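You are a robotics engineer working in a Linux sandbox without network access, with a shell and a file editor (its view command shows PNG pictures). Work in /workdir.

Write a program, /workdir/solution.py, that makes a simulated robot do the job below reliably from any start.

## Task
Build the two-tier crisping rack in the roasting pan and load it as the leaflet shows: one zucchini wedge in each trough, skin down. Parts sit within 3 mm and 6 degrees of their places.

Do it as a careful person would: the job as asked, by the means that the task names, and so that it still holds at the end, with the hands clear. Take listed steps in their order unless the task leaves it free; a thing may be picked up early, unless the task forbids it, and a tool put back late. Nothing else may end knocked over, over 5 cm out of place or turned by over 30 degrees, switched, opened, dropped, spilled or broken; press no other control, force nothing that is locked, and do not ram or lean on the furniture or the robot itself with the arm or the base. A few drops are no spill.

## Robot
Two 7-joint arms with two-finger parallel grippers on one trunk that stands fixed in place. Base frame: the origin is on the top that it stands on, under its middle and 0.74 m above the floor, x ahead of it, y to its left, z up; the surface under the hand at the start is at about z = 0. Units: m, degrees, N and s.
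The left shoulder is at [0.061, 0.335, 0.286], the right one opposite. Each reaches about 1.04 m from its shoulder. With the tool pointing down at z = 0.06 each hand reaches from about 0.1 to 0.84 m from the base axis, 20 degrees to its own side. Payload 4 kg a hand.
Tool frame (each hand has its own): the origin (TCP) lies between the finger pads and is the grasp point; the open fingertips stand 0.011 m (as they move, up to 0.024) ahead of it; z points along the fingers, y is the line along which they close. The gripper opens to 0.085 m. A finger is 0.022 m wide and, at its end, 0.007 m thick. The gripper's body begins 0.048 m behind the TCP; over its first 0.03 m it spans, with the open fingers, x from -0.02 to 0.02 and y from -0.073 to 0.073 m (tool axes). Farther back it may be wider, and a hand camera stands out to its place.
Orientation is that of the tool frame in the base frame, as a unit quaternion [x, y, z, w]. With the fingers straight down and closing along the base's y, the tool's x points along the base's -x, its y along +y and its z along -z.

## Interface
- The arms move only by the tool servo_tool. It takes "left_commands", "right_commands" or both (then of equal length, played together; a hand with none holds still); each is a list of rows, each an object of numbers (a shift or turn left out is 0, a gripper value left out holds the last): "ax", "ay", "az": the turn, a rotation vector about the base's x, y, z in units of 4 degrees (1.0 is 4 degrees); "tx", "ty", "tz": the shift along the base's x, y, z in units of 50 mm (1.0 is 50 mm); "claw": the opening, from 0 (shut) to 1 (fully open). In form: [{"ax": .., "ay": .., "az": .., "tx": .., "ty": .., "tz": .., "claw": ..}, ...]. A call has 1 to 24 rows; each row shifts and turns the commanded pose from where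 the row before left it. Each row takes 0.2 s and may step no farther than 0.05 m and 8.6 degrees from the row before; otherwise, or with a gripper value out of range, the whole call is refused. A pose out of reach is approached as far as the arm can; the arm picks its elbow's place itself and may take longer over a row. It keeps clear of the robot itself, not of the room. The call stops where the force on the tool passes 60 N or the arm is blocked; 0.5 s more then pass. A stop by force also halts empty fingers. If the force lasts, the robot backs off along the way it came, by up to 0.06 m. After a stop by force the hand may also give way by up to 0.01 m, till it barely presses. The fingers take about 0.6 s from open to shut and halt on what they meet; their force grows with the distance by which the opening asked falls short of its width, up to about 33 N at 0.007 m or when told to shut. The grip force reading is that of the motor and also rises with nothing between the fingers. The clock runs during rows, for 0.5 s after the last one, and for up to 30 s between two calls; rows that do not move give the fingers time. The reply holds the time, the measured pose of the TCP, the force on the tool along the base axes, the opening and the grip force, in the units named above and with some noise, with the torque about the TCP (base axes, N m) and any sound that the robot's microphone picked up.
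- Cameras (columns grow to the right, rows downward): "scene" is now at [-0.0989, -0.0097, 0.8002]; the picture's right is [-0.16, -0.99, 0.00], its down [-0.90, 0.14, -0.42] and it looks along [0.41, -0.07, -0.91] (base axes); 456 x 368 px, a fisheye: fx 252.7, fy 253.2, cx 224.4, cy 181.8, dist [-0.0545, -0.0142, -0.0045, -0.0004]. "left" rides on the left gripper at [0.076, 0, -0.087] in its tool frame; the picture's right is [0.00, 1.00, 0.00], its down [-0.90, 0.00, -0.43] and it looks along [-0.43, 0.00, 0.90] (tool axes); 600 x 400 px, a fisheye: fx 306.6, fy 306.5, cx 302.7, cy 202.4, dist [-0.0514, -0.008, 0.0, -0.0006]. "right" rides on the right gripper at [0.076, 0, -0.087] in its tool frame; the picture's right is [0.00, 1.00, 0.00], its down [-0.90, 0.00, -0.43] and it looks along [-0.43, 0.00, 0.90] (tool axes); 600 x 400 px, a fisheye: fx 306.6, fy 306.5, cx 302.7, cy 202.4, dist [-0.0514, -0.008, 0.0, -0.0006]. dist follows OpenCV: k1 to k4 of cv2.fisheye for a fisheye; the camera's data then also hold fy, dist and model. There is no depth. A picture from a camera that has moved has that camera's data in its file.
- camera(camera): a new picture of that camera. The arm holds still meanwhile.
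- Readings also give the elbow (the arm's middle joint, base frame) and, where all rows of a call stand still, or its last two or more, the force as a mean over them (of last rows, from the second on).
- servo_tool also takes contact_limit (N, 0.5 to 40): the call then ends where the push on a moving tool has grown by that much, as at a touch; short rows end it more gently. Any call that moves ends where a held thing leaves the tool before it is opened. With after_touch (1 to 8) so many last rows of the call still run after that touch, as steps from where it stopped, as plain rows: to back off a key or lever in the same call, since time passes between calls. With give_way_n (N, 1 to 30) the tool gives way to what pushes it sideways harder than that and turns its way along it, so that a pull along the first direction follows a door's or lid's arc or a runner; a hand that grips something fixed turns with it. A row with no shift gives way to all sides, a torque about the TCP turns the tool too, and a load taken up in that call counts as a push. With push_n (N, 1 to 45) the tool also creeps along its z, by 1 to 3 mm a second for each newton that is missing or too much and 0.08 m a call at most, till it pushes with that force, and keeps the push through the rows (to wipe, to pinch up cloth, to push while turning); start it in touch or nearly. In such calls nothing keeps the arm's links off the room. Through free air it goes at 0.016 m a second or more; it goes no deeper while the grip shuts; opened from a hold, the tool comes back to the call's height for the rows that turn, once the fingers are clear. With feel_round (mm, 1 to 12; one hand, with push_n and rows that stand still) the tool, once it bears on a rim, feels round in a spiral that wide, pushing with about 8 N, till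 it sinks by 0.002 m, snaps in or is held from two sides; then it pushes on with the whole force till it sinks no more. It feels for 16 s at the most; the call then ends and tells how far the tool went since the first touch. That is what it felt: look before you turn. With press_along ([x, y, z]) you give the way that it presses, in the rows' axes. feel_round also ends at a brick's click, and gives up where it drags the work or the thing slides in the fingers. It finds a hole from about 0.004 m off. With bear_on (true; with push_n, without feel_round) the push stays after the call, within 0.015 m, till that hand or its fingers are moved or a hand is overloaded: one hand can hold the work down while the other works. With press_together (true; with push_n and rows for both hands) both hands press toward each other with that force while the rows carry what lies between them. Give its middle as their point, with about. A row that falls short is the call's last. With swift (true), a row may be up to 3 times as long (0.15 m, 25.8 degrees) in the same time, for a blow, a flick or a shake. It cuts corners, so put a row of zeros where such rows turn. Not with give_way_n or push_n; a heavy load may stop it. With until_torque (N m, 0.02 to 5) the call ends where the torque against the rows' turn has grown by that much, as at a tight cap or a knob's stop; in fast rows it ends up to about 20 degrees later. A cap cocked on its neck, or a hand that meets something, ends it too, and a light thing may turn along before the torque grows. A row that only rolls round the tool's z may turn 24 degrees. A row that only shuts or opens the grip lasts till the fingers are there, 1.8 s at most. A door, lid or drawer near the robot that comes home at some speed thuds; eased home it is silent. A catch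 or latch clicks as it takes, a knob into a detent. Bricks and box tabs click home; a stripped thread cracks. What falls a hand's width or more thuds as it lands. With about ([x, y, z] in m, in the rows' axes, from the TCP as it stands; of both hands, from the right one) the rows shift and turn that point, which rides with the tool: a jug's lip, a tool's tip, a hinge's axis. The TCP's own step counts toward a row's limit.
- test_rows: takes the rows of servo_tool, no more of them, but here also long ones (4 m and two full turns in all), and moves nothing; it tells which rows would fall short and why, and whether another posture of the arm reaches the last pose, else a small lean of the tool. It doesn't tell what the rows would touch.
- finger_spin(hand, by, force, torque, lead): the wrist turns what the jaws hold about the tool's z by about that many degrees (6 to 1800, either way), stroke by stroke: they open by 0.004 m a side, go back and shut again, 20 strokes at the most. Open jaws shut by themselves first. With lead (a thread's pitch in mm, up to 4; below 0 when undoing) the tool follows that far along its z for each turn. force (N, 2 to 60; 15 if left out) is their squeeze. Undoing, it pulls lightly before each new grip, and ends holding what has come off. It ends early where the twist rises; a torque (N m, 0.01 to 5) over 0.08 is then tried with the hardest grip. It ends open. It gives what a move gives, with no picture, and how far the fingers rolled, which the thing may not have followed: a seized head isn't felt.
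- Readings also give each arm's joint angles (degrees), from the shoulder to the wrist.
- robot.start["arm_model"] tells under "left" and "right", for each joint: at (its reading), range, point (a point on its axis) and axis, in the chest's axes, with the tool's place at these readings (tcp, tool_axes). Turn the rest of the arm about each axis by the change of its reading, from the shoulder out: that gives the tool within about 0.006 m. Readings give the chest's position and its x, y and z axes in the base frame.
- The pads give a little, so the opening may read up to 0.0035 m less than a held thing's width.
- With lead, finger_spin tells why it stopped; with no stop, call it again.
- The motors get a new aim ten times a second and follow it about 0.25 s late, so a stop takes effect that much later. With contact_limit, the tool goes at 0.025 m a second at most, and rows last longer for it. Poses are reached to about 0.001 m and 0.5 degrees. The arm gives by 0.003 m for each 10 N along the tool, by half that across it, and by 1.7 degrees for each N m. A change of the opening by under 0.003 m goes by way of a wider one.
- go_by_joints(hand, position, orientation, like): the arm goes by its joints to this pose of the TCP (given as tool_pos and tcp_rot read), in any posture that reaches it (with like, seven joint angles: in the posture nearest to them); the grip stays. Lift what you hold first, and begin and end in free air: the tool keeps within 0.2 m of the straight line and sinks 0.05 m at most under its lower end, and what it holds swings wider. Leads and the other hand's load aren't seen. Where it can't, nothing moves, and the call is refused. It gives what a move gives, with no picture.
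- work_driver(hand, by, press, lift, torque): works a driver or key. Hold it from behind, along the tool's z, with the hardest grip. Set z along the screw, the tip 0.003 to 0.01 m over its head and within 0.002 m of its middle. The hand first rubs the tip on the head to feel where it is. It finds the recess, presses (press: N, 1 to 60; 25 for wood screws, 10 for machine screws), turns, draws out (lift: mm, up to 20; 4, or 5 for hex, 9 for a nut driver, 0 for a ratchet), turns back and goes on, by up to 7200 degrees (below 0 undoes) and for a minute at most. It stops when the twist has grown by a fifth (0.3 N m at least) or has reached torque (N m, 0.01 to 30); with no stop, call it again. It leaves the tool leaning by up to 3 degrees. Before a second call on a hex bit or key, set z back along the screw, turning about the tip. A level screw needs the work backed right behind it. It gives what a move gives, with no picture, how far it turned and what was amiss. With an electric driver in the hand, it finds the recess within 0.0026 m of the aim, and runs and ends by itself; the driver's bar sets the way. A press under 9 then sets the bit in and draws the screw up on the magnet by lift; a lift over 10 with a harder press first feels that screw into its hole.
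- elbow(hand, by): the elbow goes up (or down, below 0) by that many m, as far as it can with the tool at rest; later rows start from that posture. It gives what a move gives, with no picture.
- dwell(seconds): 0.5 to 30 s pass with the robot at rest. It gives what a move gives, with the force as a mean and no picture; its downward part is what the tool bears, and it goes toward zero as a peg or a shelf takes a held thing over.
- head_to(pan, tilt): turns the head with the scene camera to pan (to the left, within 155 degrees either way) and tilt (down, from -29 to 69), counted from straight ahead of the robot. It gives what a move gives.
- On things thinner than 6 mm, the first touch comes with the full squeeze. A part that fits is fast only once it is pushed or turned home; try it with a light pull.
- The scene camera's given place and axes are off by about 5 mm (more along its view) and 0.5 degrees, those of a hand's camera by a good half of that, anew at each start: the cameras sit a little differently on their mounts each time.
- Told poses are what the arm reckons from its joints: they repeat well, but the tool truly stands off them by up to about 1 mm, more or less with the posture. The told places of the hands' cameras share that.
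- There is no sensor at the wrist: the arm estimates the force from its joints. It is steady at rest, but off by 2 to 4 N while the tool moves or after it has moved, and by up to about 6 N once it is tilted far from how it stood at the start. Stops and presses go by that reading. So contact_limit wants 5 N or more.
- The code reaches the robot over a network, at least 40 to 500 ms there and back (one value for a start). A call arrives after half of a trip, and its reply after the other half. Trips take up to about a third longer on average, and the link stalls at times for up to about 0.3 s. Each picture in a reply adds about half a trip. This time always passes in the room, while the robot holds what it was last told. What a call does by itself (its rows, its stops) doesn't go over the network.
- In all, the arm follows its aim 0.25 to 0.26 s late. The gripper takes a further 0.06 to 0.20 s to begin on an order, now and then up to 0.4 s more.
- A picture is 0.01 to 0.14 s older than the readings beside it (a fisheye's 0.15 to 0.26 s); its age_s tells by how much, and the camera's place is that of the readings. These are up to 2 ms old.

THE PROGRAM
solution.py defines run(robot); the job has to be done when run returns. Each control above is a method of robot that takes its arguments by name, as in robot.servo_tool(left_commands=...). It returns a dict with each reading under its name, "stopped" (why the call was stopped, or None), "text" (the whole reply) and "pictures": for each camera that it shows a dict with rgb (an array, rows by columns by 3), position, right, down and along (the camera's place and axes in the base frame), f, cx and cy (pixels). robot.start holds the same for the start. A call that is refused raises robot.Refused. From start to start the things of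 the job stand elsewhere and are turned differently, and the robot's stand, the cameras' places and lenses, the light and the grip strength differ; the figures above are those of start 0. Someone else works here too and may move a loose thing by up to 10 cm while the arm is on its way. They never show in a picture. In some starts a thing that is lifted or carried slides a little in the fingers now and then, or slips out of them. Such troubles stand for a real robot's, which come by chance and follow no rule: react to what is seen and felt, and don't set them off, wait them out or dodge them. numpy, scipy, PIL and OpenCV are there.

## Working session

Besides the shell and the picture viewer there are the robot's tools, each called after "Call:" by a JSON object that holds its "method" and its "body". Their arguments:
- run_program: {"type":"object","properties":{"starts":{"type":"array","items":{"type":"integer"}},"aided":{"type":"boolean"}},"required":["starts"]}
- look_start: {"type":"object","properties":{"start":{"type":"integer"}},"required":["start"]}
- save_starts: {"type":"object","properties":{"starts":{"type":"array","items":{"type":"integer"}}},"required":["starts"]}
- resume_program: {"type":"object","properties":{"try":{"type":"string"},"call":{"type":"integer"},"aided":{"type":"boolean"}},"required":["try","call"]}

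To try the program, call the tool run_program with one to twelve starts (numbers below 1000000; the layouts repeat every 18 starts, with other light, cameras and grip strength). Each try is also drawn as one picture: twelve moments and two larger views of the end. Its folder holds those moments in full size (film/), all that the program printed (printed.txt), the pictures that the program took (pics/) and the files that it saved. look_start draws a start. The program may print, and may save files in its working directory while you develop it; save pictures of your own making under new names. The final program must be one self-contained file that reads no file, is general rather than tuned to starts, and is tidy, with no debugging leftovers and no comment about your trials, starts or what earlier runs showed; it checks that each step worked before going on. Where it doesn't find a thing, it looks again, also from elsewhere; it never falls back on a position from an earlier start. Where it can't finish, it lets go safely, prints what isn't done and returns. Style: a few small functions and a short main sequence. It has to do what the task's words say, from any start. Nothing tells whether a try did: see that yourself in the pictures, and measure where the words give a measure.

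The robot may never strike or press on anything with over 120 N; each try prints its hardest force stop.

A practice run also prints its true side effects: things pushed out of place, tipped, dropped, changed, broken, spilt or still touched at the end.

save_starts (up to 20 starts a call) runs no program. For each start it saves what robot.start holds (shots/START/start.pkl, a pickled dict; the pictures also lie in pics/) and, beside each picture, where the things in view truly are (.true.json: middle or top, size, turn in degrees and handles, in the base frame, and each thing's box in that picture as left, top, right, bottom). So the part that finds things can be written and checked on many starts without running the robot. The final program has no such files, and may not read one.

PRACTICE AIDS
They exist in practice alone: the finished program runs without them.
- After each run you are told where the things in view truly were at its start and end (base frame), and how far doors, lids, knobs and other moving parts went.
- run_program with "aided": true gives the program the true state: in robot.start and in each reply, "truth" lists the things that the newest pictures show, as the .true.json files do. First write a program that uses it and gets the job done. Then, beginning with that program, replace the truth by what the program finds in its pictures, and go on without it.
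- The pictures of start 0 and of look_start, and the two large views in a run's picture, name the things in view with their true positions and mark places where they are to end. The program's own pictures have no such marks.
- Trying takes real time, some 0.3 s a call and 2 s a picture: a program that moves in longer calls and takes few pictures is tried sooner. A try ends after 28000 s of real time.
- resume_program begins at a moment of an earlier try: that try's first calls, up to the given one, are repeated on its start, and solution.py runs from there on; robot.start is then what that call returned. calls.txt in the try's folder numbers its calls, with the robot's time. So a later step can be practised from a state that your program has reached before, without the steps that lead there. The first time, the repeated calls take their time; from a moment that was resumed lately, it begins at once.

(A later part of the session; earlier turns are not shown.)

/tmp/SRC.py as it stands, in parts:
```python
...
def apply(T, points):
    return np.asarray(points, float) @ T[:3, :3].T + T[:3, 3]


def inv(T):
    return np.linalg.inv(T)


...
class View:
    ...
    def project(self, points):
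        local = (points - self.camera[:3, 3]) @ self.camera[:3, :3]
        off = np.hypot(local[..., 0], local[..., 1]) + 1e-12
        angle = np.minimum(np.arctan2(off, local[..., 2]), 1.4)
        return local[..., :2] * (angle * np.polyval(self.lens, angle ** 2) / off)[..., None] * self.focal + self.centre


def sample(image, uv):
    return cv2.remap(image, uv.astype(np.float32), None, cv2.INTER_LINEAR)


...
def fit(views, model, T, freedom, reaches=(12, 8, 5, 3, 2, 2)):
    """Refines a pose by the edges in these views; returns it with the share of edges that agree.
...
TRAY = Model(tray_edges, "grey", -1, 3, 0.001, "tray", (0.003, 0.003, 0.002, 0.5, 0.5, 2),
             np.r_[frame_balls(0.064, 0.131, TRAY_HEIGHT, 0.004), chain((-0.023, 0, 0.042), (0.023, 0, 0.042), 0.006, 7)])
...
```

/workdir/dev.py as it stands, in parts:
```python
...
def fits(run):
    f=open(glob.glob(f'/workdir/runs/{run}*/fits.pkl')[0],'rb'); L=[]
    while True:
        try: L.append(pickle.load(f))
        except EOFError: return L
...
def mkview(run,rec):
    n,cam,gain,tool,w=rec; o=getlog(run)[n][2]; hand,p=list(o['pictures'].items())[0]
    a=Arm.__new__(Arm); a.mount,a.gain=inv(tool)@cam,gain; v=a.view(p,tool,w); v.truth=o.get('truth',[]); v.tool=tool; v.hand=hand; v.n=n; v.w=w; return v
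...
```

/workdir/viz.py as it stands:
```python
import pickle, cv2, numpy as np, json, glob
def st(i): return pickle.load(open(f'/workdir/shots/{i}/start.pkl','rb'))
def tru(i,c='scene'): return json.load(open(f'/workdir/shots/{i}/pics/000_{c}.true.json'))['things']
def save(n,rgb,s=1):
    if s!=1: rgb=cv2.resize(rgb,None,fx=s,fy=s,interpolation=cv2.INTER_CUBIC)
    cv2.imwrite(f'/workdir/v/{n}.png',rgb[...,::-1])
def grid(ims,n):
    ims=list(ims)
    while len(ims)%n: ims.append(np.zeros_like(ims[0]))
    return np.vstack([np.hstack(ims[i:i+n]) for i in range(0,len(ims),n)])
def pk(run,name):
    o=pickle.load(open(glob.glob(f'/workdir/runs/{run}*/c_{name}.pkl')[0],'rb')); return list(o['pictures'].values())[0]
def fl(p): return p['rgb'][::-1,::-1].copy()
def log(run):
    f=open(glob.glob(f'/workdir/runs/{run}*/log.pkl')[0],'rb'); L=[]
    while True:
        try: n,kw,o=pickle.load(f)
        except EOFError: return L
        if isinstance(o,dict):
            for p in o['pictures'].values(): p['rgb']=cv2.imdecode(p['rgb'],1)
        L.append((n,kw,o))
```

View /workdir/v/a.png

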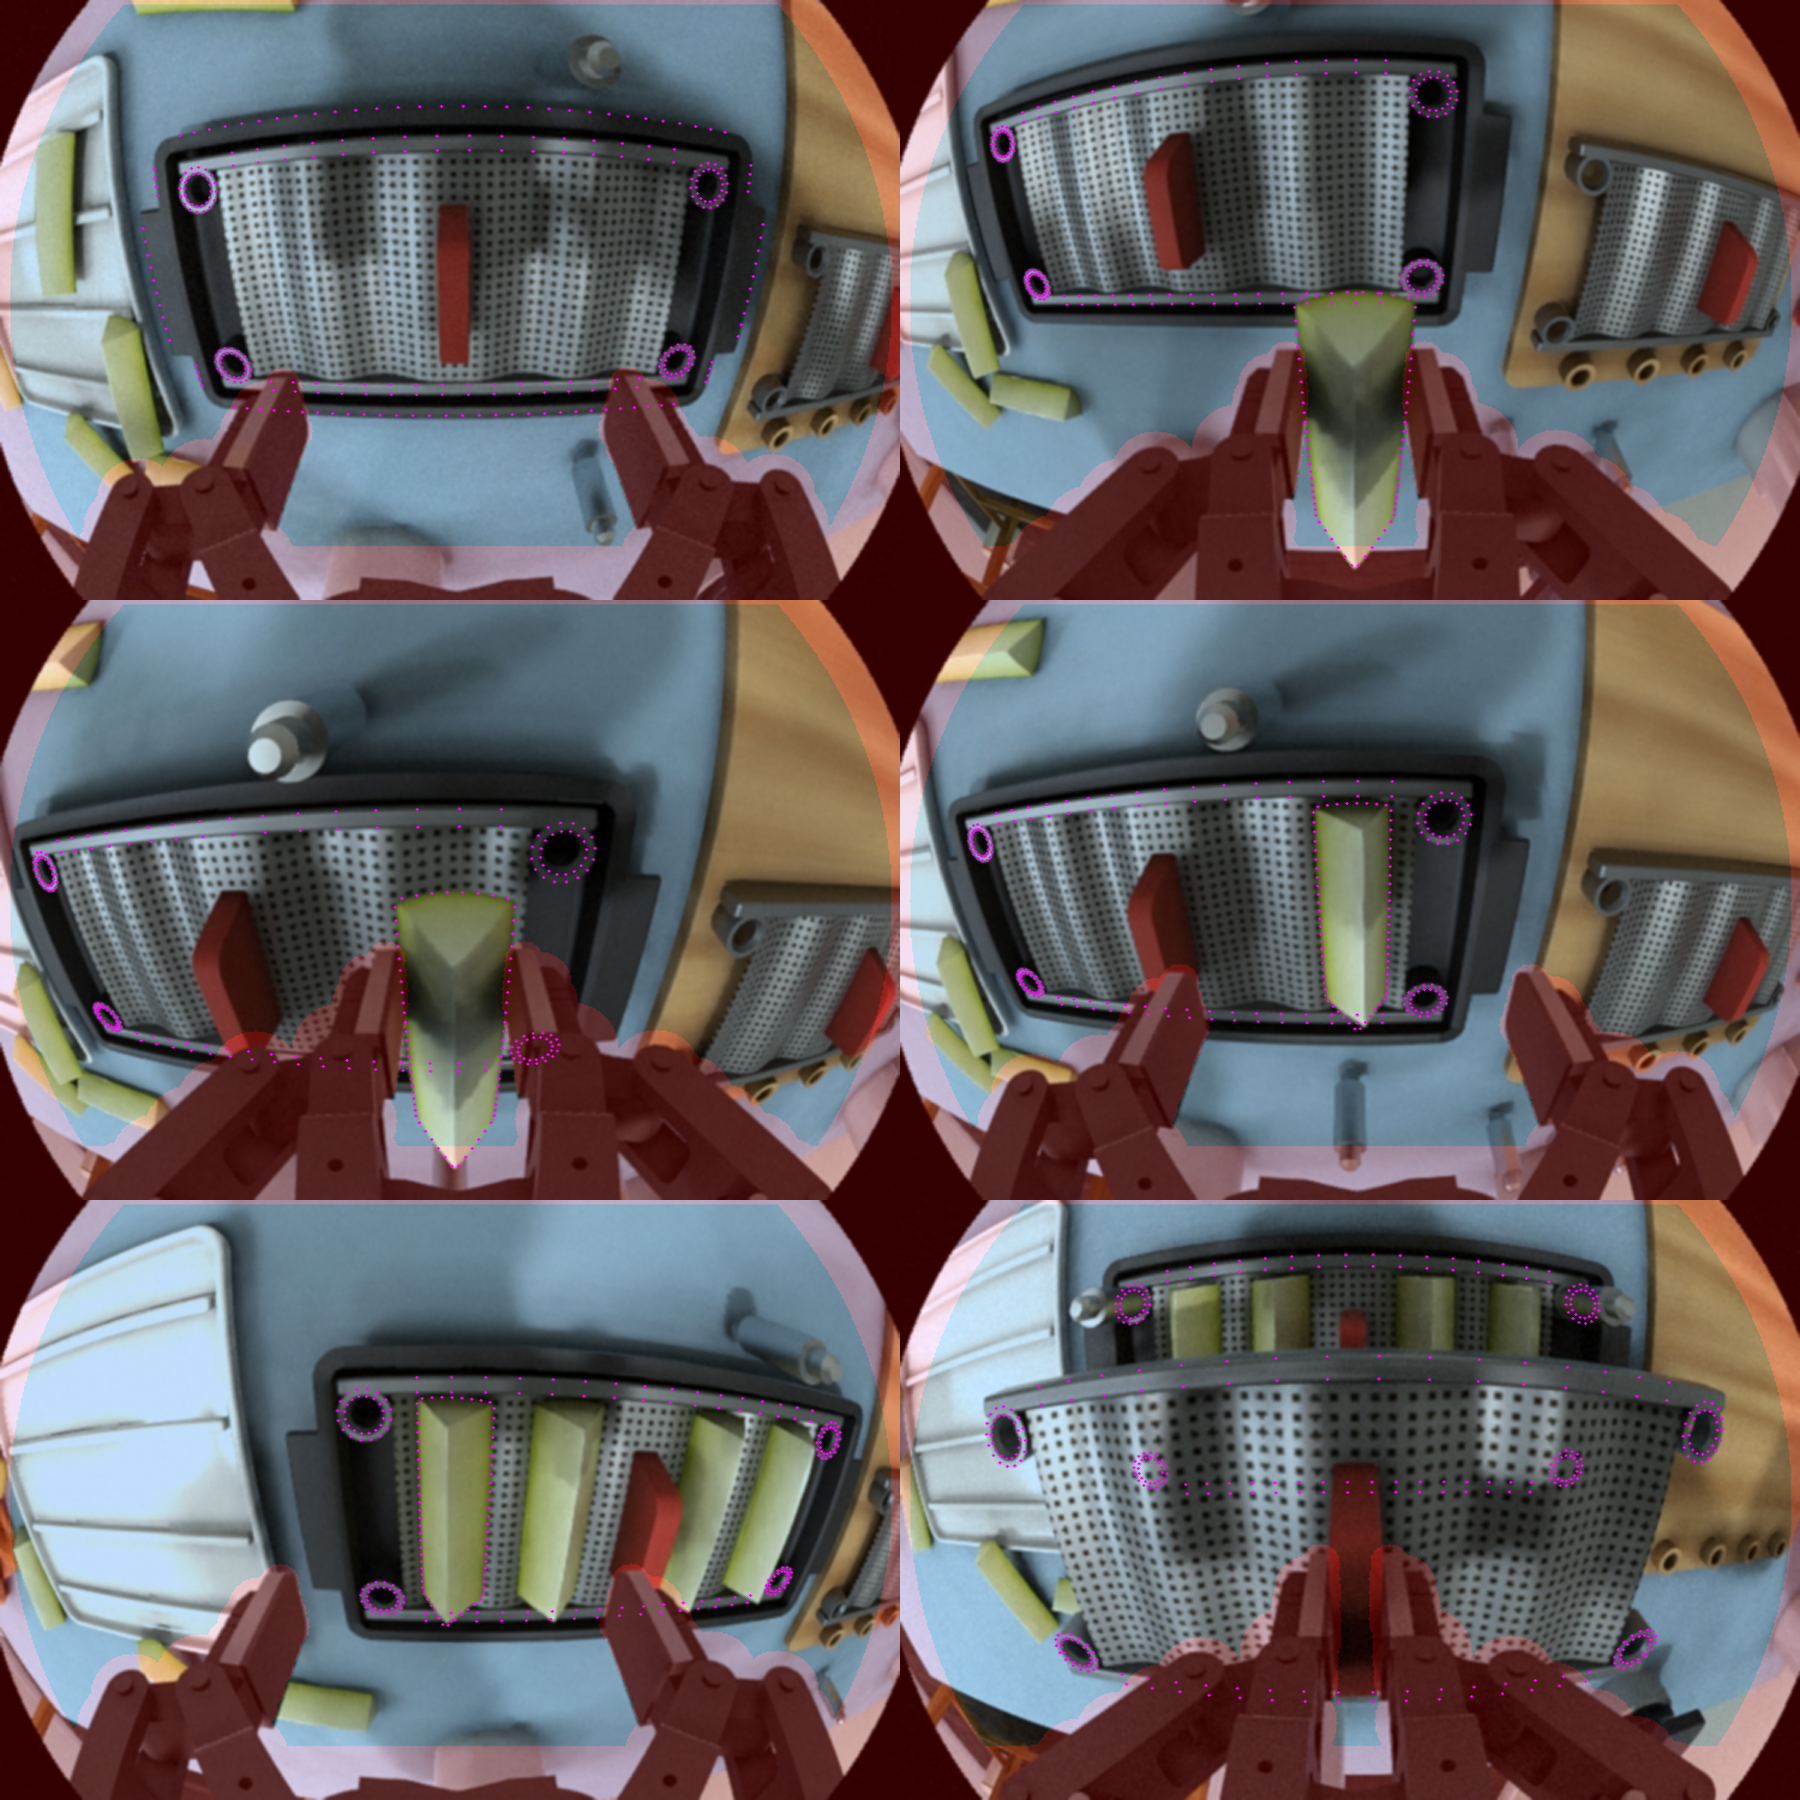

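```bash
cd /workdir; cat > t20.py <<'E'
from dev import *
import itertools
rows=[]
for r,ns in (('009_start4',(87,105,108)),('009_start0',None),('009_start1',None)):
    F=[f for f in fits(r) if f['name']=='tray' and not f['held'] and f['after'][2,3]<0.009][:3]
    VT=[]
    for f in F:
        v=mkview(r,f['views'][-1]); T,sh=fit([v],TRAY,f['after'],(0.002,0.002,0.002,1,1,1),(3,2,2,2)); VT.append((v,T)); print(r,f['n'],sh,apply(inv(T),v.camera[:3,3]))
    ys=np.arange(-0.115,0.115,0.0004); xs=np.arange(0.0,0.05,0.0004); zs=np.arange(0.002,0.02,0.00025); sc=[]
    for z in zs:
        P=np.stack(np.broadcast_arrays(xs[:,None],ys[None],z),-1); I=[]
        for v,T in VT:
            g=sample(v.grey,v.project(apply(T,P))); g=g-cv2.GaussianBlur(g,(0,0),5); g/=np.sqrt(cv2.GaussianBlur(g*g,(0,0),6)+1); I.append(g)
        sc.append(sum(cv2.GaussianBlur(a*b,(0,0),3).mean(0) for a,b in itertools.combinations(I,2))/3)
    im=np.clip(np.array(sc)[::-1]*255,0,255).astype(np.uint8); im=cv2.resize(np.dstack([im]*3),None,fx=3,fy=3*0.625)
    for y in (-0.084,-0.036,0,0.036,0.084): u=int((y+0.115)/0.0004*3); im[::4,u]=(255,0,255)
    for z in (0.0075,0.016): im[int((0.02-z)/0.0004*3),::4]=(255,255,0)
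    rows.append(im)
    v,T=VT[0]; P=np.stack(np.broadcast_arrays(-0.056,ys[None],np.arange(0.022,0.0,-0.0004)[:,None]),-1)
    im=cv2.resize(np.clip(sample(v.colour,v.project(apply(T,P)))*1.5,0,255).astype(np.uint8),None,fx=3,fy=3,interpolation=cv2.INTER_CUBIC)
    for y in (-0.084,-0.036,0,0.036,0.084): u=int((y+0.115)/0.0004*3); im[::4,u]=(255,0,255)
    rows.append(im)
save('a',np.vstack(rows))
E
python3 t20.py
```

```text
009_start4 87 0.9162641264822172 [ 0.0764 -0.0005  0.2043]
009_start4 105 0.8680509198457003 [ 0.0703 -0.0835  0.2235]
009_start4 108 0.7681766366136485 [ 0.1098 -0.0831  0.1523]
009_start0 81 0.8782063648104668 [ 0.0908 -0.0019  0.1919]
009_start0 99 0.8669226163377365 [ 0.0466 -0.034   0.2353]
009_start0 102 0.8432539042258105 [ 0.0855 -0.0367  0.161 ]
009_start1 87 0.8881906362680289 [0.0761 0.0012 0.2036]
009_start1 104 0.8566124572729071 [0.0349 0.0388 0.237 ]
009_start1 107 0.7428421333151044 [0.0753 0.0372 0.16  ]
```

View /workdir/v/a.png

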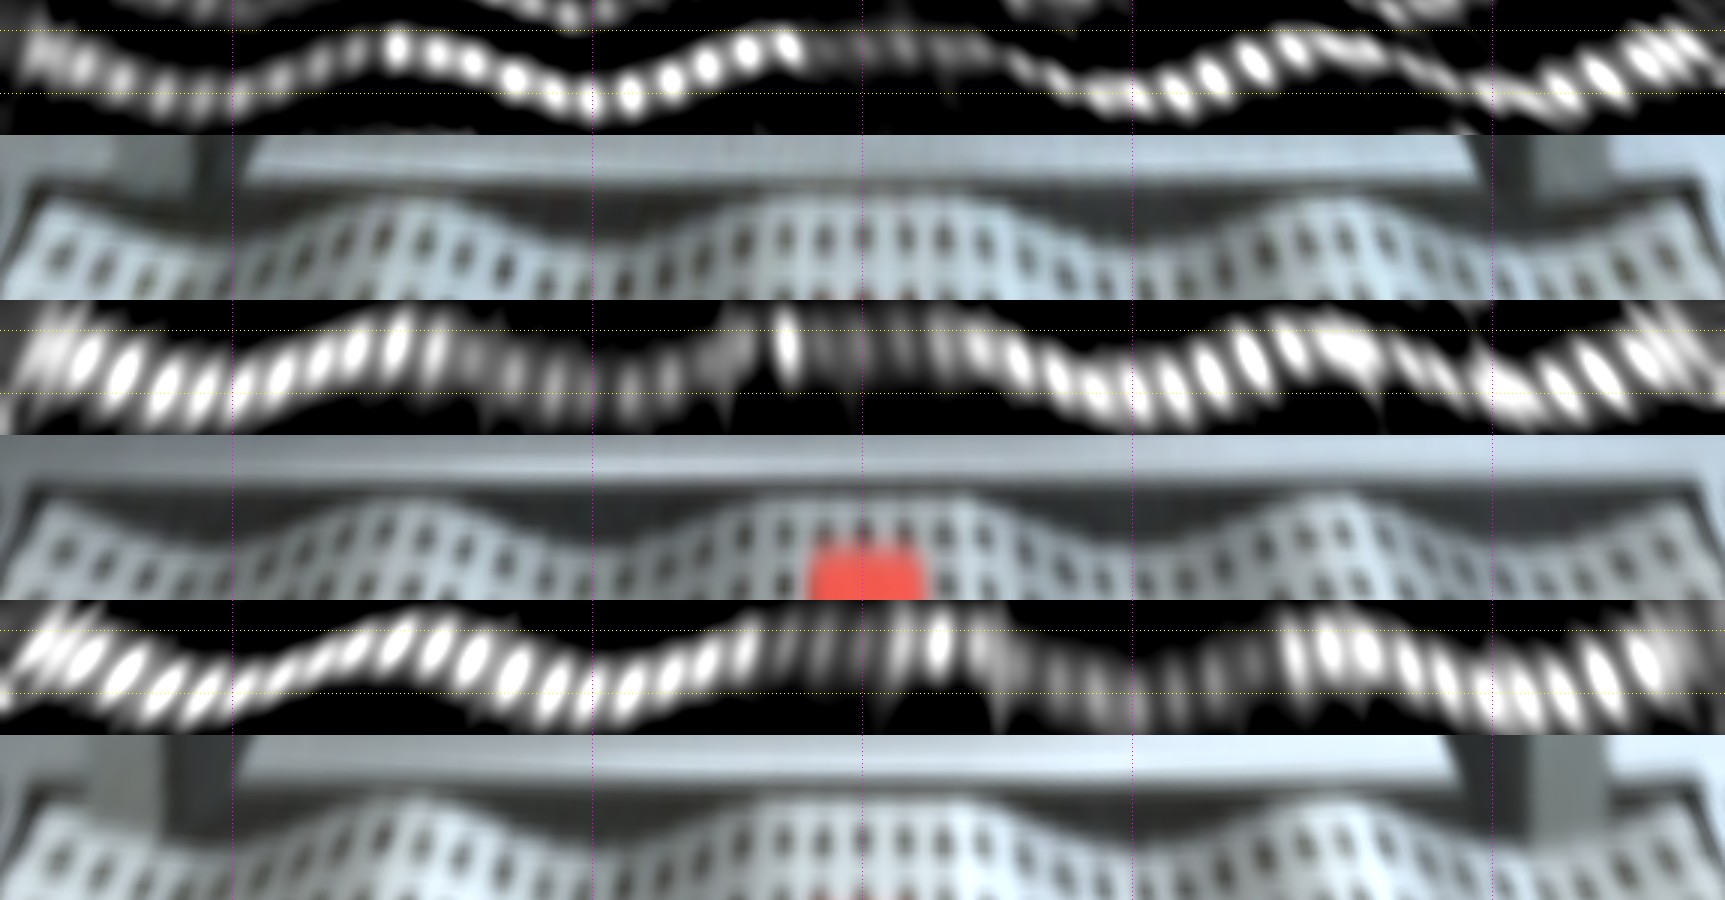

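```bash
cd /workdir && ls && wc -l src/*.py && cat mk.sh && cat src/a_geom.py src/b_view.py src/c_models.py
```

```text
P.npy
ba0.py
cL0.npy
cR0.npy
cal.pkl
cells.pkl
col.py
dbg_head.py
dbg_tail.py
dev.py
kin.py
lib0.py
lib1.py
mk.sh
mot0.py
pics
runs
shots
solution.py
src
start0
t1.py
t10.py
t11.py
t12.py
t13.py
t14.py
t15.py
t16.py
t17.py
t18.py
t19.py
t2.py
t20.py
t3.py
t4.py
t5.py
t6.py
t7.py
t8.py
t9.py
v
vis0.py
viz.py
  174 src/a_geom.py
  123 src/b_view.py
  136 src/c_models.py
   66 src/d_find.py
   87 src/e_scene.py
  110 src/f_arm.py
  138 src/g_plan.py
   92 src/h_cell.py
  154 src/i_job.py
 1080 total
#!/bin/bash
cd /workdir; cat src/[a-z]_*.py > solution.py; [ "$1" = final ] || cat dbg_tail.py $1 >> solution.py; python3 -c "import ast;ast.parse(open('solution.py').read())" && wc -l solution.py
"""Builds the two-tier crisping rack in the roasting pan and loads it with zucchini wedges."""
from collections import namedtuple
from copy import copy
from functools import lru_cache
from itertools import product

import cv2
import numpy as np
from scipy.spatial.distance import cdist
from scipy.spatial.transform import Rotation

# ---------------------------------------------------------------- poses (4 x 4, m, degrees)

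X, Y, Z = np.eye(3)
SIGNS = (-1, 1)


def turn(vector):
    return cv2.Rodrigues(np.asarray(vector, float))[0]


def rot(axis, degrees):
    return turn(axis * np.radians(degrees))


def pose(R=np.eye(3), p=(0, 0, 0)):
    T = np.eye(4)
    T[:3, :3], T[:3, 3] = R, p
    return T


def shift(x=0, y=0, z=0):
    return pose(p=(x, y, z))


def upright(p, yaw):
    return pose(rot(Z, yaw), p)


def apply(T, points):
    return np.asarray(points, float) @ T[:3, :3].T + T[:3, 3]


def inv(T):
    return np.linalg.inv(T)


def yaw_of(T):
    return np.degrees(np.arctan2(T[1, 0], T[0, 0]))


def tilt_of(T):
    """The angle between a frame's z axis and the vertical line."""
    return np.degrees(np.arccos(min(abs(T[2, 2]), 1)))


def rotation_between(A, B):
    return np.degrees(Rotation.from_matrix(B[:3, :3] @ A[:3, :3].T).as_rotvec())


def between(A, B, share):
    return pose(turn(np.radians(rotation_between(A, B)) * share) @ A[:3, :3], A[:3, 3] + (B - A)[:3, 3] * share)


def at_height(T, z):
    return shift(z=z - T[2, 3]) @ T


def apart(A, B):
    return np.linalg.norm(A[:2, 3] - B[:2, 3])


def unit(v):
    return v / (np.linalg.norm(v, axis=-1, keepdims=True) + 1e-12)


def chain(a, b, radius, count):
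    """Balls (x, y, z, radius) in a row from a to b."""
    return np.c_[np.linspace(a, b, count), np.full(count, radius)]


def moved(T, balls):
    return np.c_[apply(T, balls[:, :3]), balls[:, 3]]


def clearance(balls, others, rise=0.0):
    """The least gap between two sets of balls while the first is raised by up to rise."""
    others = others[((others[:, :2] > balls[:, :2].min(0) - 0.12) & (others[:, :2] < balls[:, :2].max(0) + 0.12)).all(1)]
    above = np.maximum(abs(balls[:, 2, None] + rise / 2 - others[:, 2]) - rise / 2, 0)
    gaps = np.sqrt(cdist(balls[:, :2], others[:, :2], "sqeuclidean") + above ** 2) - balls[:, 3, None] - others[:, 3]
    return gaps.min(initial=0.1)


# ---------------------------------------------------------------- the robot's body

SIDE = {"left": 1, "right": -1}
UPPER_ARM, FOREARM, WRIST_TO_TCP = 0.4208, 0.3143, 0.3095
FULL_OPENING = 0.085
HAND_CAMERA = np.array([0.076, 0, -0.087])
MAST = np.r_[chain((0, 0, 0), (0, 0, 0.11), 0.047, 6), chain((0, 0, 0.14), (-0.1, 0, 0.8), 0.04, 20)]


def shoulder(hand):
    return np.array([0.06, 0.33 * SIDE[hand], 0.286])


def arm_base(hand):
    return chain(shoulder(hand) * [1, 1, 0], shoulder(hand), 0.05, 12)


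def solve_arm(hand, tool):
    """Swing, lift, bend and three wrist angles of the elbow-up posture."""
    d = tool[:3, 3] - WRIST_TO_TCP * tool[:3, 2] - shoulder(hand)
    bend = np.arccos(np.clip((d @ d - UPPER_ARM ** 2 - FOREARM ** 2) / (2 * UPPER_ARM * FOREARM), -1, 1))
    lift = np.arctan2(np.hypot(*d[:2]), d[2]) - np.arctan2(FOREARM * np.sin(bend), UPPER_ARM + FOREARM * np.cos(bend))
    swing = np.arctan2(d[1], d[0])
    M = (turn(Z * swing) @ turn(Y * (lift + bend))).T @ tool[:3, :3] * [-1, -1, 1]
    wrist = np.arctan2(M[1, 2], M[0, 2]), np.arccos(np.clip(M[2, 2], -1, 1)), np.arctan2(M[2, 1], -M[2, 0])
    return np.degrees([swing, lift, bend, *wrist])


def arm_at(hand, q):
    """The tool's pose and balls along both links for these angles."""
    upper = rot(Z, q[0]) @ rot(Y, q[1])
    fore = upper @ rot(Y, q[2])
    R = fore @ rot(Z, q[3]) @ rot(Y, q[4]) @ rot(Z, q[5] + 180)
    elbow = shoulder(hand) + UPPER_ARM * upper[:, 2]
    wrist = elbow + FOREARM * fore[:, 2]
    links = np.r_[chain(shoulder(hand), elbow, 0.058, 9)[1:], chain(elbow, wrist, 0.05, 8)]
    return pose(R, wrist + WRIST_TO_TCP * R[:, 2]), links


def joint_margin(q):
    return np.minimum(q - (-120, -45, 14, -110, 12, -162), (120, 105, 143, 110, 112, 162) - q).min()


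def overhead(hand, T, z):
    """The pose raised to this height and drawn toward the shoulder as far as the arm's reach needs."""
    T = at_height(T, z)
    d = apply(T, -WRIST_TO_TCP * Z) - shoulder(hand)
    return shift(*unit(d[:2]) * min(np.sqrt(0.725 ** 2 - d[2] ** 2) - np.hypot(*d[:2]), 0)) @ T


def pointing_down(p, yaw, lean=0):
    """A tool pose; at yaw 0 the camera is on the far side, and a lean above 0 lowers it."""
    return pose(rot(Z, yaw) @ rot(Y, lean) @ np.diag([1.0, -1, -1]), p)


def fingertip(opening):
    """How far the fingertips stand ahead of the TCP."""
    return np.sqrt(0.0575 ** 2 - (opening / 2 - 0.0057) ** 2) - 0.033


@lru_cache
def finger_balls(opening):
    y, z = opening / 2, fingertip(opening)
    return np.vstack([chain((-0.0075, s * (y + 0.0035), z - 0.0035), (0.0075, s * (y + 0.0035), z - 0.0035), 0.0035, 4)
                      for s in SIGNS] +
                     [chain((x, s * (y + 0.0065), z - 0.0125), (x, s * (y + 0.0065), z - 0.035), 0.0068, 4)
                      for s in SIGNS for x in (-0.0055, 0.0055)])


@lru_cache
def hand_balls(opening):
    """The linkage, the gripper's body, the camera and the wrist, in the tool frame."""
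    y, z = opening / 2, fingertip(opening)
    balls = [chain((0, 0, -0.085), (0, 0, -0.28), 0.044, 8), chain((-0.04, 0, -0.085), (-0.04, 0, -0.11), 0.02, 2),
             chain((0.04, 0, -0.112), (0.08, 0, -0.098), 0.02, 3), chain((0.055, -0.035, -0.16), (0.055, 0.035, -0.16), 0.022, 4)]
    for s, x in product(SIGNS, (-0.009, 0.009)):
        balls += [chain((x, s * (y + 0.025), z - 0.051), (x, s * 0.062, z - 0.095), 0.008, 6),
                  chain((x * 1.3, s * (y + 0.008), z - 0.044), (x * 1.3, s * 0.0132, -0.077), 0.008, 6)]
    return np.vstack(balls)


# ---------------------------------------------------------------- pictures and model fitting

def camera_pose(picture):
    axes = np.array([picture[k] for k in ("right", "down", "along")]).T
    return pose(Rotation.from_matrix(axes).as_matrix(), picture["position"])


class View:
    """One fisheye picture with its camera's pose, its colour channels and a mask of the usable pixels."""

    def __init__(self, picture, camera, gain=1.0):
        self.camera = camera
        self.focal, self.centre = np.array([picture["f"], picture["fy"]]), np.array([picture["cx"], picture["cy"]])
        self.lens = np.r_[np.array(picture["dist"])[::-1], 1]
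        self.colour = cv2.GaussianBlur(np.float32(picture["rgb"] * gain), (0, 0), 0.7)
        r, g, b = cv2.split(self.colour)
        self.grey = (r + g + b) / 3
        self.green = 2 * g - r - b
        self.red = 100 * (r - g) / (r + g + 10)
        self.blue = 100 * (b - r) / (b + r + 10)
        self.tint = np.minimum(abs(self.blue), 25)
        height, width = g.shape
        self.clear = np.zeros(g.shape, np.float32)
        cv2.circle(self.clear, (width // 2, height // 2), int(0.49 * width), 1, -1)
        self.clear[:3] = self.clear[-3:] = 0

    def hide(self, balls):
        local = apply(inv(self.camera), balls[:, :3])
        distance = np.linalg.norm(local, axis=1)
        ahead = (local[:, 2] > 0.2 * distance) & (distance > 2 * balls[:, 3])
        for (u, v), radius in zip(self.project(balls[ahead, :3]), self.focal[0] * (balls[:, 3] / distance)[ahead]):
            cv2.circle(self.clear, (int(u), int(v)), int(radius) + 5, 0, -1)

    def without(self, things):
        """The same view with these things masked."""
        view = copy(self)
        view.clear = self.clear.copy()
        for thing in things:
            balls = thing.balls()
            outline = self.project(balls[:, None, :3] + balls[:, None, 3:] * np.r_[np.eye(3), -np.eye(3)])
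            cv2.fillConvexPoly(view.clear, cv2.convexHull(np.int32(outline.reshape(-1, 2))), 0)
        return view

    def project(self, points):
        local = (points - self.camera[:3, 3]) @ self.camera[:3, :3]
        off = np.hypot(local[..., 0], local[..., 1]) + 1e-12
        angle = np.minimum(np.arctan2(off, local[..., 2]), 1.4)
        return local[..., :2] * (angle * np.polyval(self.lens, angle ** 2) / off)[..., None] * self.focal + self.centre


def sample(image, uv):
    return cv2.remap(image, uv.astype(np.float32), None, cv2.INTER_LINEAR)


def line(a, b, outward, count):
    """Edge points as rows of place, tangent and outward direction."""
    a, b = np.array(a, float), np.array(b, float)
    places = a + np.outer((np.arange(count) + 0.5) / count, b - a)
    return np.c_[places, np.tile(np.r_[unit(b - a), outward], (count, 1))]


def ring(centre, radius, count, start=0, end=360):
    a = np.radians(start + (end - start) * (np.arange(count) + 0.5) / count)
    outward = np.c_[np.cos(a), np.sin(a), 0 * a]
    return np.c_[centre + radius * outward, np.cross(Z, outward), outward]


def find_edges(view, model, T, reach):
    """Looks across each model edge, reach pixels either way, for the picture's edge."""
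    edges = model.edges(apply(inv(T), view.camera[:3, 3]))
    uv = view.project(apply(T, edges[:, :3]))
    seen = sample(view.clear, uv[None])[0] > 0.99
    if seen.sum() < 4:
        return None
    edges, uv = edges[seen], uv[seen]
    along, outward = (view.project(apply(T, edges[:, :3] + 1e-4 * edges[:, k:k + 3])) - uv for k in (3, 6))
    along = unit(along)
    normal = along[:, ::-1] * [1, -1]
    normal *= np.where((normal * outward).sum(1) < 0, -1, 1)[:, None]
    steps = np.arange(-reach - 1, reach + 1.1, 0.5)
    grid = uv[:, None] + steps[:, None] * normal[:, None]
    profile = sum(sample(getattr(view, model.channel), grid + k * along[:, None]) for k in (-1.2, 0, 1.2)) / 3
    slope = profile[:, 2:] - profile[:, :-2]
    strength = np.linalg.norm(slope, axis=2) if slope.ndim == 3 else model.sign * slope
    before, here, after = strength[:, :-2], strength[:, 1:-1], strength[:, 2:]
    merit = np.sqrt(np.maximum(here, 0)) * (here >= before) * (here > after) * np.exp(-0.5 * (steps[2:-2] / reach) ** 2)
    best = np.arange(len(uv)), merit.argmax(1)
    offset = steps[2:-2][best[1]] + 0.25 * (before - after)[best] / np.minimum((before - 2 * here + after)[best], -1e-6)
    weight = np.clip(here[best] / model.contrast - 0.5, 0, 1) * (merit[best] > 0)
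    return edges[:, :3], normal, np.where(weight > 0, offset, 0), weight


def nudge(step):
    return pose(turn(step[3:]), step[:3])


def fit(views, model, T, freedom, reaches=(12, 8, 5, 3, 2, 2)):
    """Refines a pose by the edges in these views; returns it with the share of edges that agree.

    freedom: how far the first guess may be off, along (m) and about (degrees) the model's own axes."""
    scale = np.r_[freedom[:3], np.radians(freedom[3:])]
    total, share = np.zeros(6), 0.0
    for reach in reaches:
        rows = []
        for view in views:
            found = find_edges(view, model, T, reach)
            if found is not None:
                points, normal, offset, weight = found
                across = [(view.project(apply(T @ nudge(step), points)) * normal).sum(1) for step in 1e-5 * np.eye(7, 6)]
                rows.append(np.c_[(np.array(across[:6]) - across[6]).T * scale / 1e-5, offset, weight])
        if sum(map(len, rows)) < 12:
            return T, 0.0
        J, offset, weight = np.split(np.vstack(rows), (6, 7), axis=1)
        step = np.zeros((6, 1))
        for width in (1, 0.5, 0.3, 0.25):
            w = 0.5 * weight / (1 + ((offset - J @ step) / (width * reach)) ** 2) ** 2
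            step = np.linalg.solve(J.T @ (w * J) + np.eye(6), J.T @ (w * offset) - total[:, None])
        total += step[:, 0]
        T = T @ nudge(step[:, 0] * scale)
        share = float(np.mean(weight * (abs(offset - J @ step) < 1)))
    return T, share


# ---------------------------------------------------------------- the things, each in its own frame

Model = namedtuple("Model", "edges channel sign contrast blur name freedom balls", defaults=[0.001, None, None, None])

PAN_FLOOR = 0.004
TRAY_HEIGHT = 0.016
HANDLE_TOP = 0.048
SOCKETS = [(x, y) for x in (-0.048, 0.048) for y in (-0.12, 0.12)]
TROUGHS = (-0.036, 0.036, -0.084, 0.084)
TROUGH_FLOOR = 0.0075
POST_BODY, POST_LENGTH, POST_RADIUS = 0.046, 0.074, 0.0095
WEDGE_LENGTH, WEDGE_RADIUS, WEDGE_HALF_ANGLE = 0.1, 0.029, 32.3
LEAFLET_TOP = np.array([0.125, 0, 0.265])


def pad_edges(eye):
    """The outline of the open finger pads, in the tool's axes and counted from the hand camera."""
    edges = []
    for s in SIGNS:
        edges += [line((-0.0109, s * 0.0427, -0.018), (-0.0109, s * 0.0427, 0.007), -s * Y, 16),
                  line((-0.007, s * 0.0427, 0.0112), (0.007, s * 0.0427, 0.0112), -s * Y, 10),
                  line((0.0087, s * 0.0437, 0.0112), (0.0087, s * 0.0482, 0.0112), Z, 6),
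                  line((0.0109, s * 0.0492, 0.003), (0.0109, s * 0.0492, 0.007), s * Y, 4)]
    return np.vstack(edges) - np.r_[HAND_CAMERA, np.zeros(6)]


def pan_edges(eye):
    """The rim's outline where it hides the wall; the origin is under the pan's middle, y runs along it."""
    edges = []
    for s in SIGNS:
        edges += [line((s * 0.0755, -0.13, 0.023), (s * 0.0755, 0.13, 0.023), s * X, 30),
                  line((-0.036, s * 0.158, 0.023), (0.036, s * 0.158, 0.023), s * Y, 10)]
        edges += [line((k * 0.046, s * 0.144, 0.023), (k * 0.064, s * 0.144, 0.023), s * Y, 4) for k in SIGNS]
    edges = np.vstack(edges)
    return edges[((eye - edges[:, :3]) * edges[:, 6:]).sum(1) < 0.15 * eye[2]]


def tray_edges(eye):
    """The bright tops of sockets and rails; the origin is under the tray's middle, y runs along it."""
    edges = [ring((x, y, TRAY_HEIGHT), radius, 16) for x, y in SOCKETS for radius in (-0.008, 0.011)]
    for s, (x, outward) in product(SIGNS, ((0.057, -X), (0.063, X))):
        edges.append(line((s * x, -0.105, TRAY_HEIGHT), (s * x, 0.105, TRAY_HEIGHT), s * outward, 16))
    return np.vstack(edges)


def handle_edges(eye):
    """The outline of a tray's red handle, in the tray's frame."""
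    edges = []
    for s in SIGNS:
        z = HANDLE_TOP if s * eye[1] < 0.006 else 0.014
        edges.append(line((-0.02, s * 0.006, z), (0.02, s * 0.006, z), s * Y, 12))
        x, z = (0.026, 0.0445) if s * eye[0] < 0.04 else (0.031, 0.014)
        edges.append(line((s * x, -0.005, z), (s * x, 0.005, z), s * X, 6))
    return np.vstack(edges)


def post_edges(eye):
    """What shows of a post's outline and shoulders; the origin is its middle, z runs along it."""
    facing, bearing = np.sign(eye[2]) or 1, np.degrees(np.arctan2(eye[1], eye[0]))
    shoulder, tip = facing * Z * POST_BODY / 2, facing * Z * POST_LENGTH / 2
    edges = [ring(shoulder, POST_RADIUS, 24), ring(tip, 0.0035, 8), ring(-shoulder, POST_RADIUS, 6, bearing - 70, bearing + 70)]
    for s, (radius, start, end, count) in product(SIGNS, ((POST_RADIUS, -0.02, 0.02, 12), (0.0055, 0.025, 0.033, 3),
                                                           (0.0055, -0.033, -0.025, 3))):
        if np.hypot(*eye[:2]) > 0.2 * abs(eye[2]):
            side = rot(Z, bearing + s * np.degrees(np.arccos(radius / np.hypot(*eye[:2])))) @ X
            edges.append(line(radius * side + start * Z, radius * side + end * Z, side, count))
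    edges = np.vstack(edges)
    rays = edges[:, None, :3] + unit(eye - edges[:, :3])[:, None] * np.arange(0.001, 0.07, 0.002)[:, None]
    radius = np.select([abs(rays[..., 2]) < POST_BODY / 2, abs(rays[..., 2]) < POST_LENGTH / 2], [POST_RADIUS, 0.0055])
    return edges[(np.hypot(rays[..., 0], rays[..., 1]) > radius - 0.0003).all(1)]


def shine_edges(eye):
    """The grey stripe that a lying post mirrors upward."""
    return np.vstack([line((0, s * 0.007, -0.023), (0, s * 0.007, 0.023), s * Y, 14) for s in SIGNS] +
                     [line((0, s * 0.004, k * 0.025), (0, s * 0.003, k * 0.036), s * Y, 4) for s in SIGNS for k in SIGNS] +
                     [line((0, -0.003, k * 0.037), (0, 0.003, k * 0.037), k * Z, 3) for k in SIGNS])


def wedge_edges(eye):
    """A wedge's outline; the origin is under its middle when the skin is down, x runs along it."""
    a = np.radians(np.linspace(-WEDGE_HALF_ANGLE, WEDGE_HALF_ANGLE, 5))
    corners = np.r_[WEDGE_RADIUS * np.c_[0 * a, np.sin(a), 1 - np.cos(a)], [WEDGE_RADIUS * Z]]
    following, half = np.roll(corners, -1, axis=0), X * WEDGE_LENGTH / 2
    normals = unit(np.cross(following - corners, X))
    facing = ((eye - corners) * normals).sum(1) > 0
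    edges = []
    for k, (corner, after) in enumerate(zip(corners, following)):
        if facing[k] != facing[k - 1]:
            edges.append(line(corner - half, corner + half, unit(normals[k] + normals[k - 1]), 24))
        for s in SIGNS:
            if facing[k] != (s * eye[0] > half[0]):
                edges.append(line(corner + s * half, after + s * half, unit(normals[k] + s * X), 2 if k < 4 else 6))
    return np.vstack(edges)


def platter_edges(eye):
    """The outline of the platter that the wedges are served on; its ribs run along y."""
    return np.vstack([line((s * 0.128, -0.1, 0.014), (s * 0.128, 0.1, 0.014), s * X, 30) for s in SIGNS] +
                     [line((-0.112, s * 0.116, 0.014), (0.112, s * 0.116, 0.014), s * Y, 30) for s in SIGNS])


def leaflet_edges(eye):
    """The foot of the standing leaflet; the origin is its middle, and the leaflet leans toward x."""
    return np.vstack([line(-0.205 * Y, 0.205 * Y, -unit(LEAFLET_TOP), 40)] +
                     [line(s * 0.21 * Y, s * 0.21 * Y + LEAFLET_TOP / 3, s * Y, 10) for s in SIGNS])


def frame_balls(x, y, top, radius):
    """Balls round a rectangle's edge, inside these half sizes."""
    corners = np.array([(1, 1), (-1, 1), (-1, -1), (1, -1), (1, 1)]) * (x - radius, y - radius)
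    return np.vstack([chain((*a, top - radius), (*b, top - radius), radius, int(np.hypot(*(b - a)) / radius / 1.4))
                      for a, b in zip(corners, corners[1:])])


PADS = Model(pad_edges, "grey", 1, 3)
HANDLE = Model(handle_edges, "red", -1, 3, 0.0015)
CAP = Model(lambda eye: ring(Z * POST_BODY / 2, POST_RADIUS, 24), "tint", 1, 2, 0.0015)
SHINE = Model(shine_edges, "tint", 1, 2, 0.0015)
PAN = Model(pan_edges, "blue", 1, 2, 0.003, "roasting pan", (0.004, 0.004, 0.0005, 0.05, 0.05, 2),
            np.vstack([frame_balls(0.0755, 0.144, 0.024, 0.004)] +
                      [chain((-0.036, s * 0.152, 0.018), (0.036, s * 0.152, 0.018), 0.006, 9) for s in SIGNS]))
TRAY = Model(tray_edges, "grey", -1, 3, 0.001, "tray", (0.003, 0.003, 0.002, 0.5, 0.5, 2),
             np.r_[frame_balls(0.064, 0.131, TRAY_HEIGHT, 0.004), chain((-0.023, 0, 0.042), (0.023, 0, 0.042), 0.006, 7)])
POST = Model(post_edges, "colour", 0, 3, 0.001, "post", (0.003, 0.003, 0.002, 2, 2, 0.01),
             np.r_[chain(-0.016 * Z, 0.016 * Z, POST_RADIUS, 5), chain(-0.0315 * Z, 0.0315 * Z, 0.0055, 2)])
WEDGE = Model(wedge_edges, "green", -1, 5, 0.0025, "wedge", (0.005, 0.004, 0.005, 6, 8, 5),
              np.vstack([chain((-0.04, 0, 0.01), (0.04, 0, 0.01), 0.01, 9)] +
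                        [chain((-0.047, y, z), (0.047, y, z), 0.003, 16) for y, z in ((-0.012, 0.005), (0.012, 0.005), (0, 0.025))]))
PLATTER = Model(platter_edges, "tint", 1, 2, 0.003, "platter", (0.004, 0.004, 0.0005, 0.05, 0.05, 2),
                np.vstack([frame_balls(0.128, 0.116, 0.015, 0.003)] +
                          [chain((x, -0.11, 0.011), (x, 0.11, 0.011), 0.002, 56) for x in (-0.09, -0.03, 0.03, 0.09)]))
LEAFLET = Model(leaflet_edges, "tint", 1, 2, 0.003, "leaflet", (0.005, 0.02, 0.0005, 0.05, 0.05, 2),
                np.vstack([chain((0.012, y, 0), LEAFLET_TOP + (0.012, y, -0.006), 0.012, 18) for y in np.linspace(-0.2, 0.2, 22)]))
```

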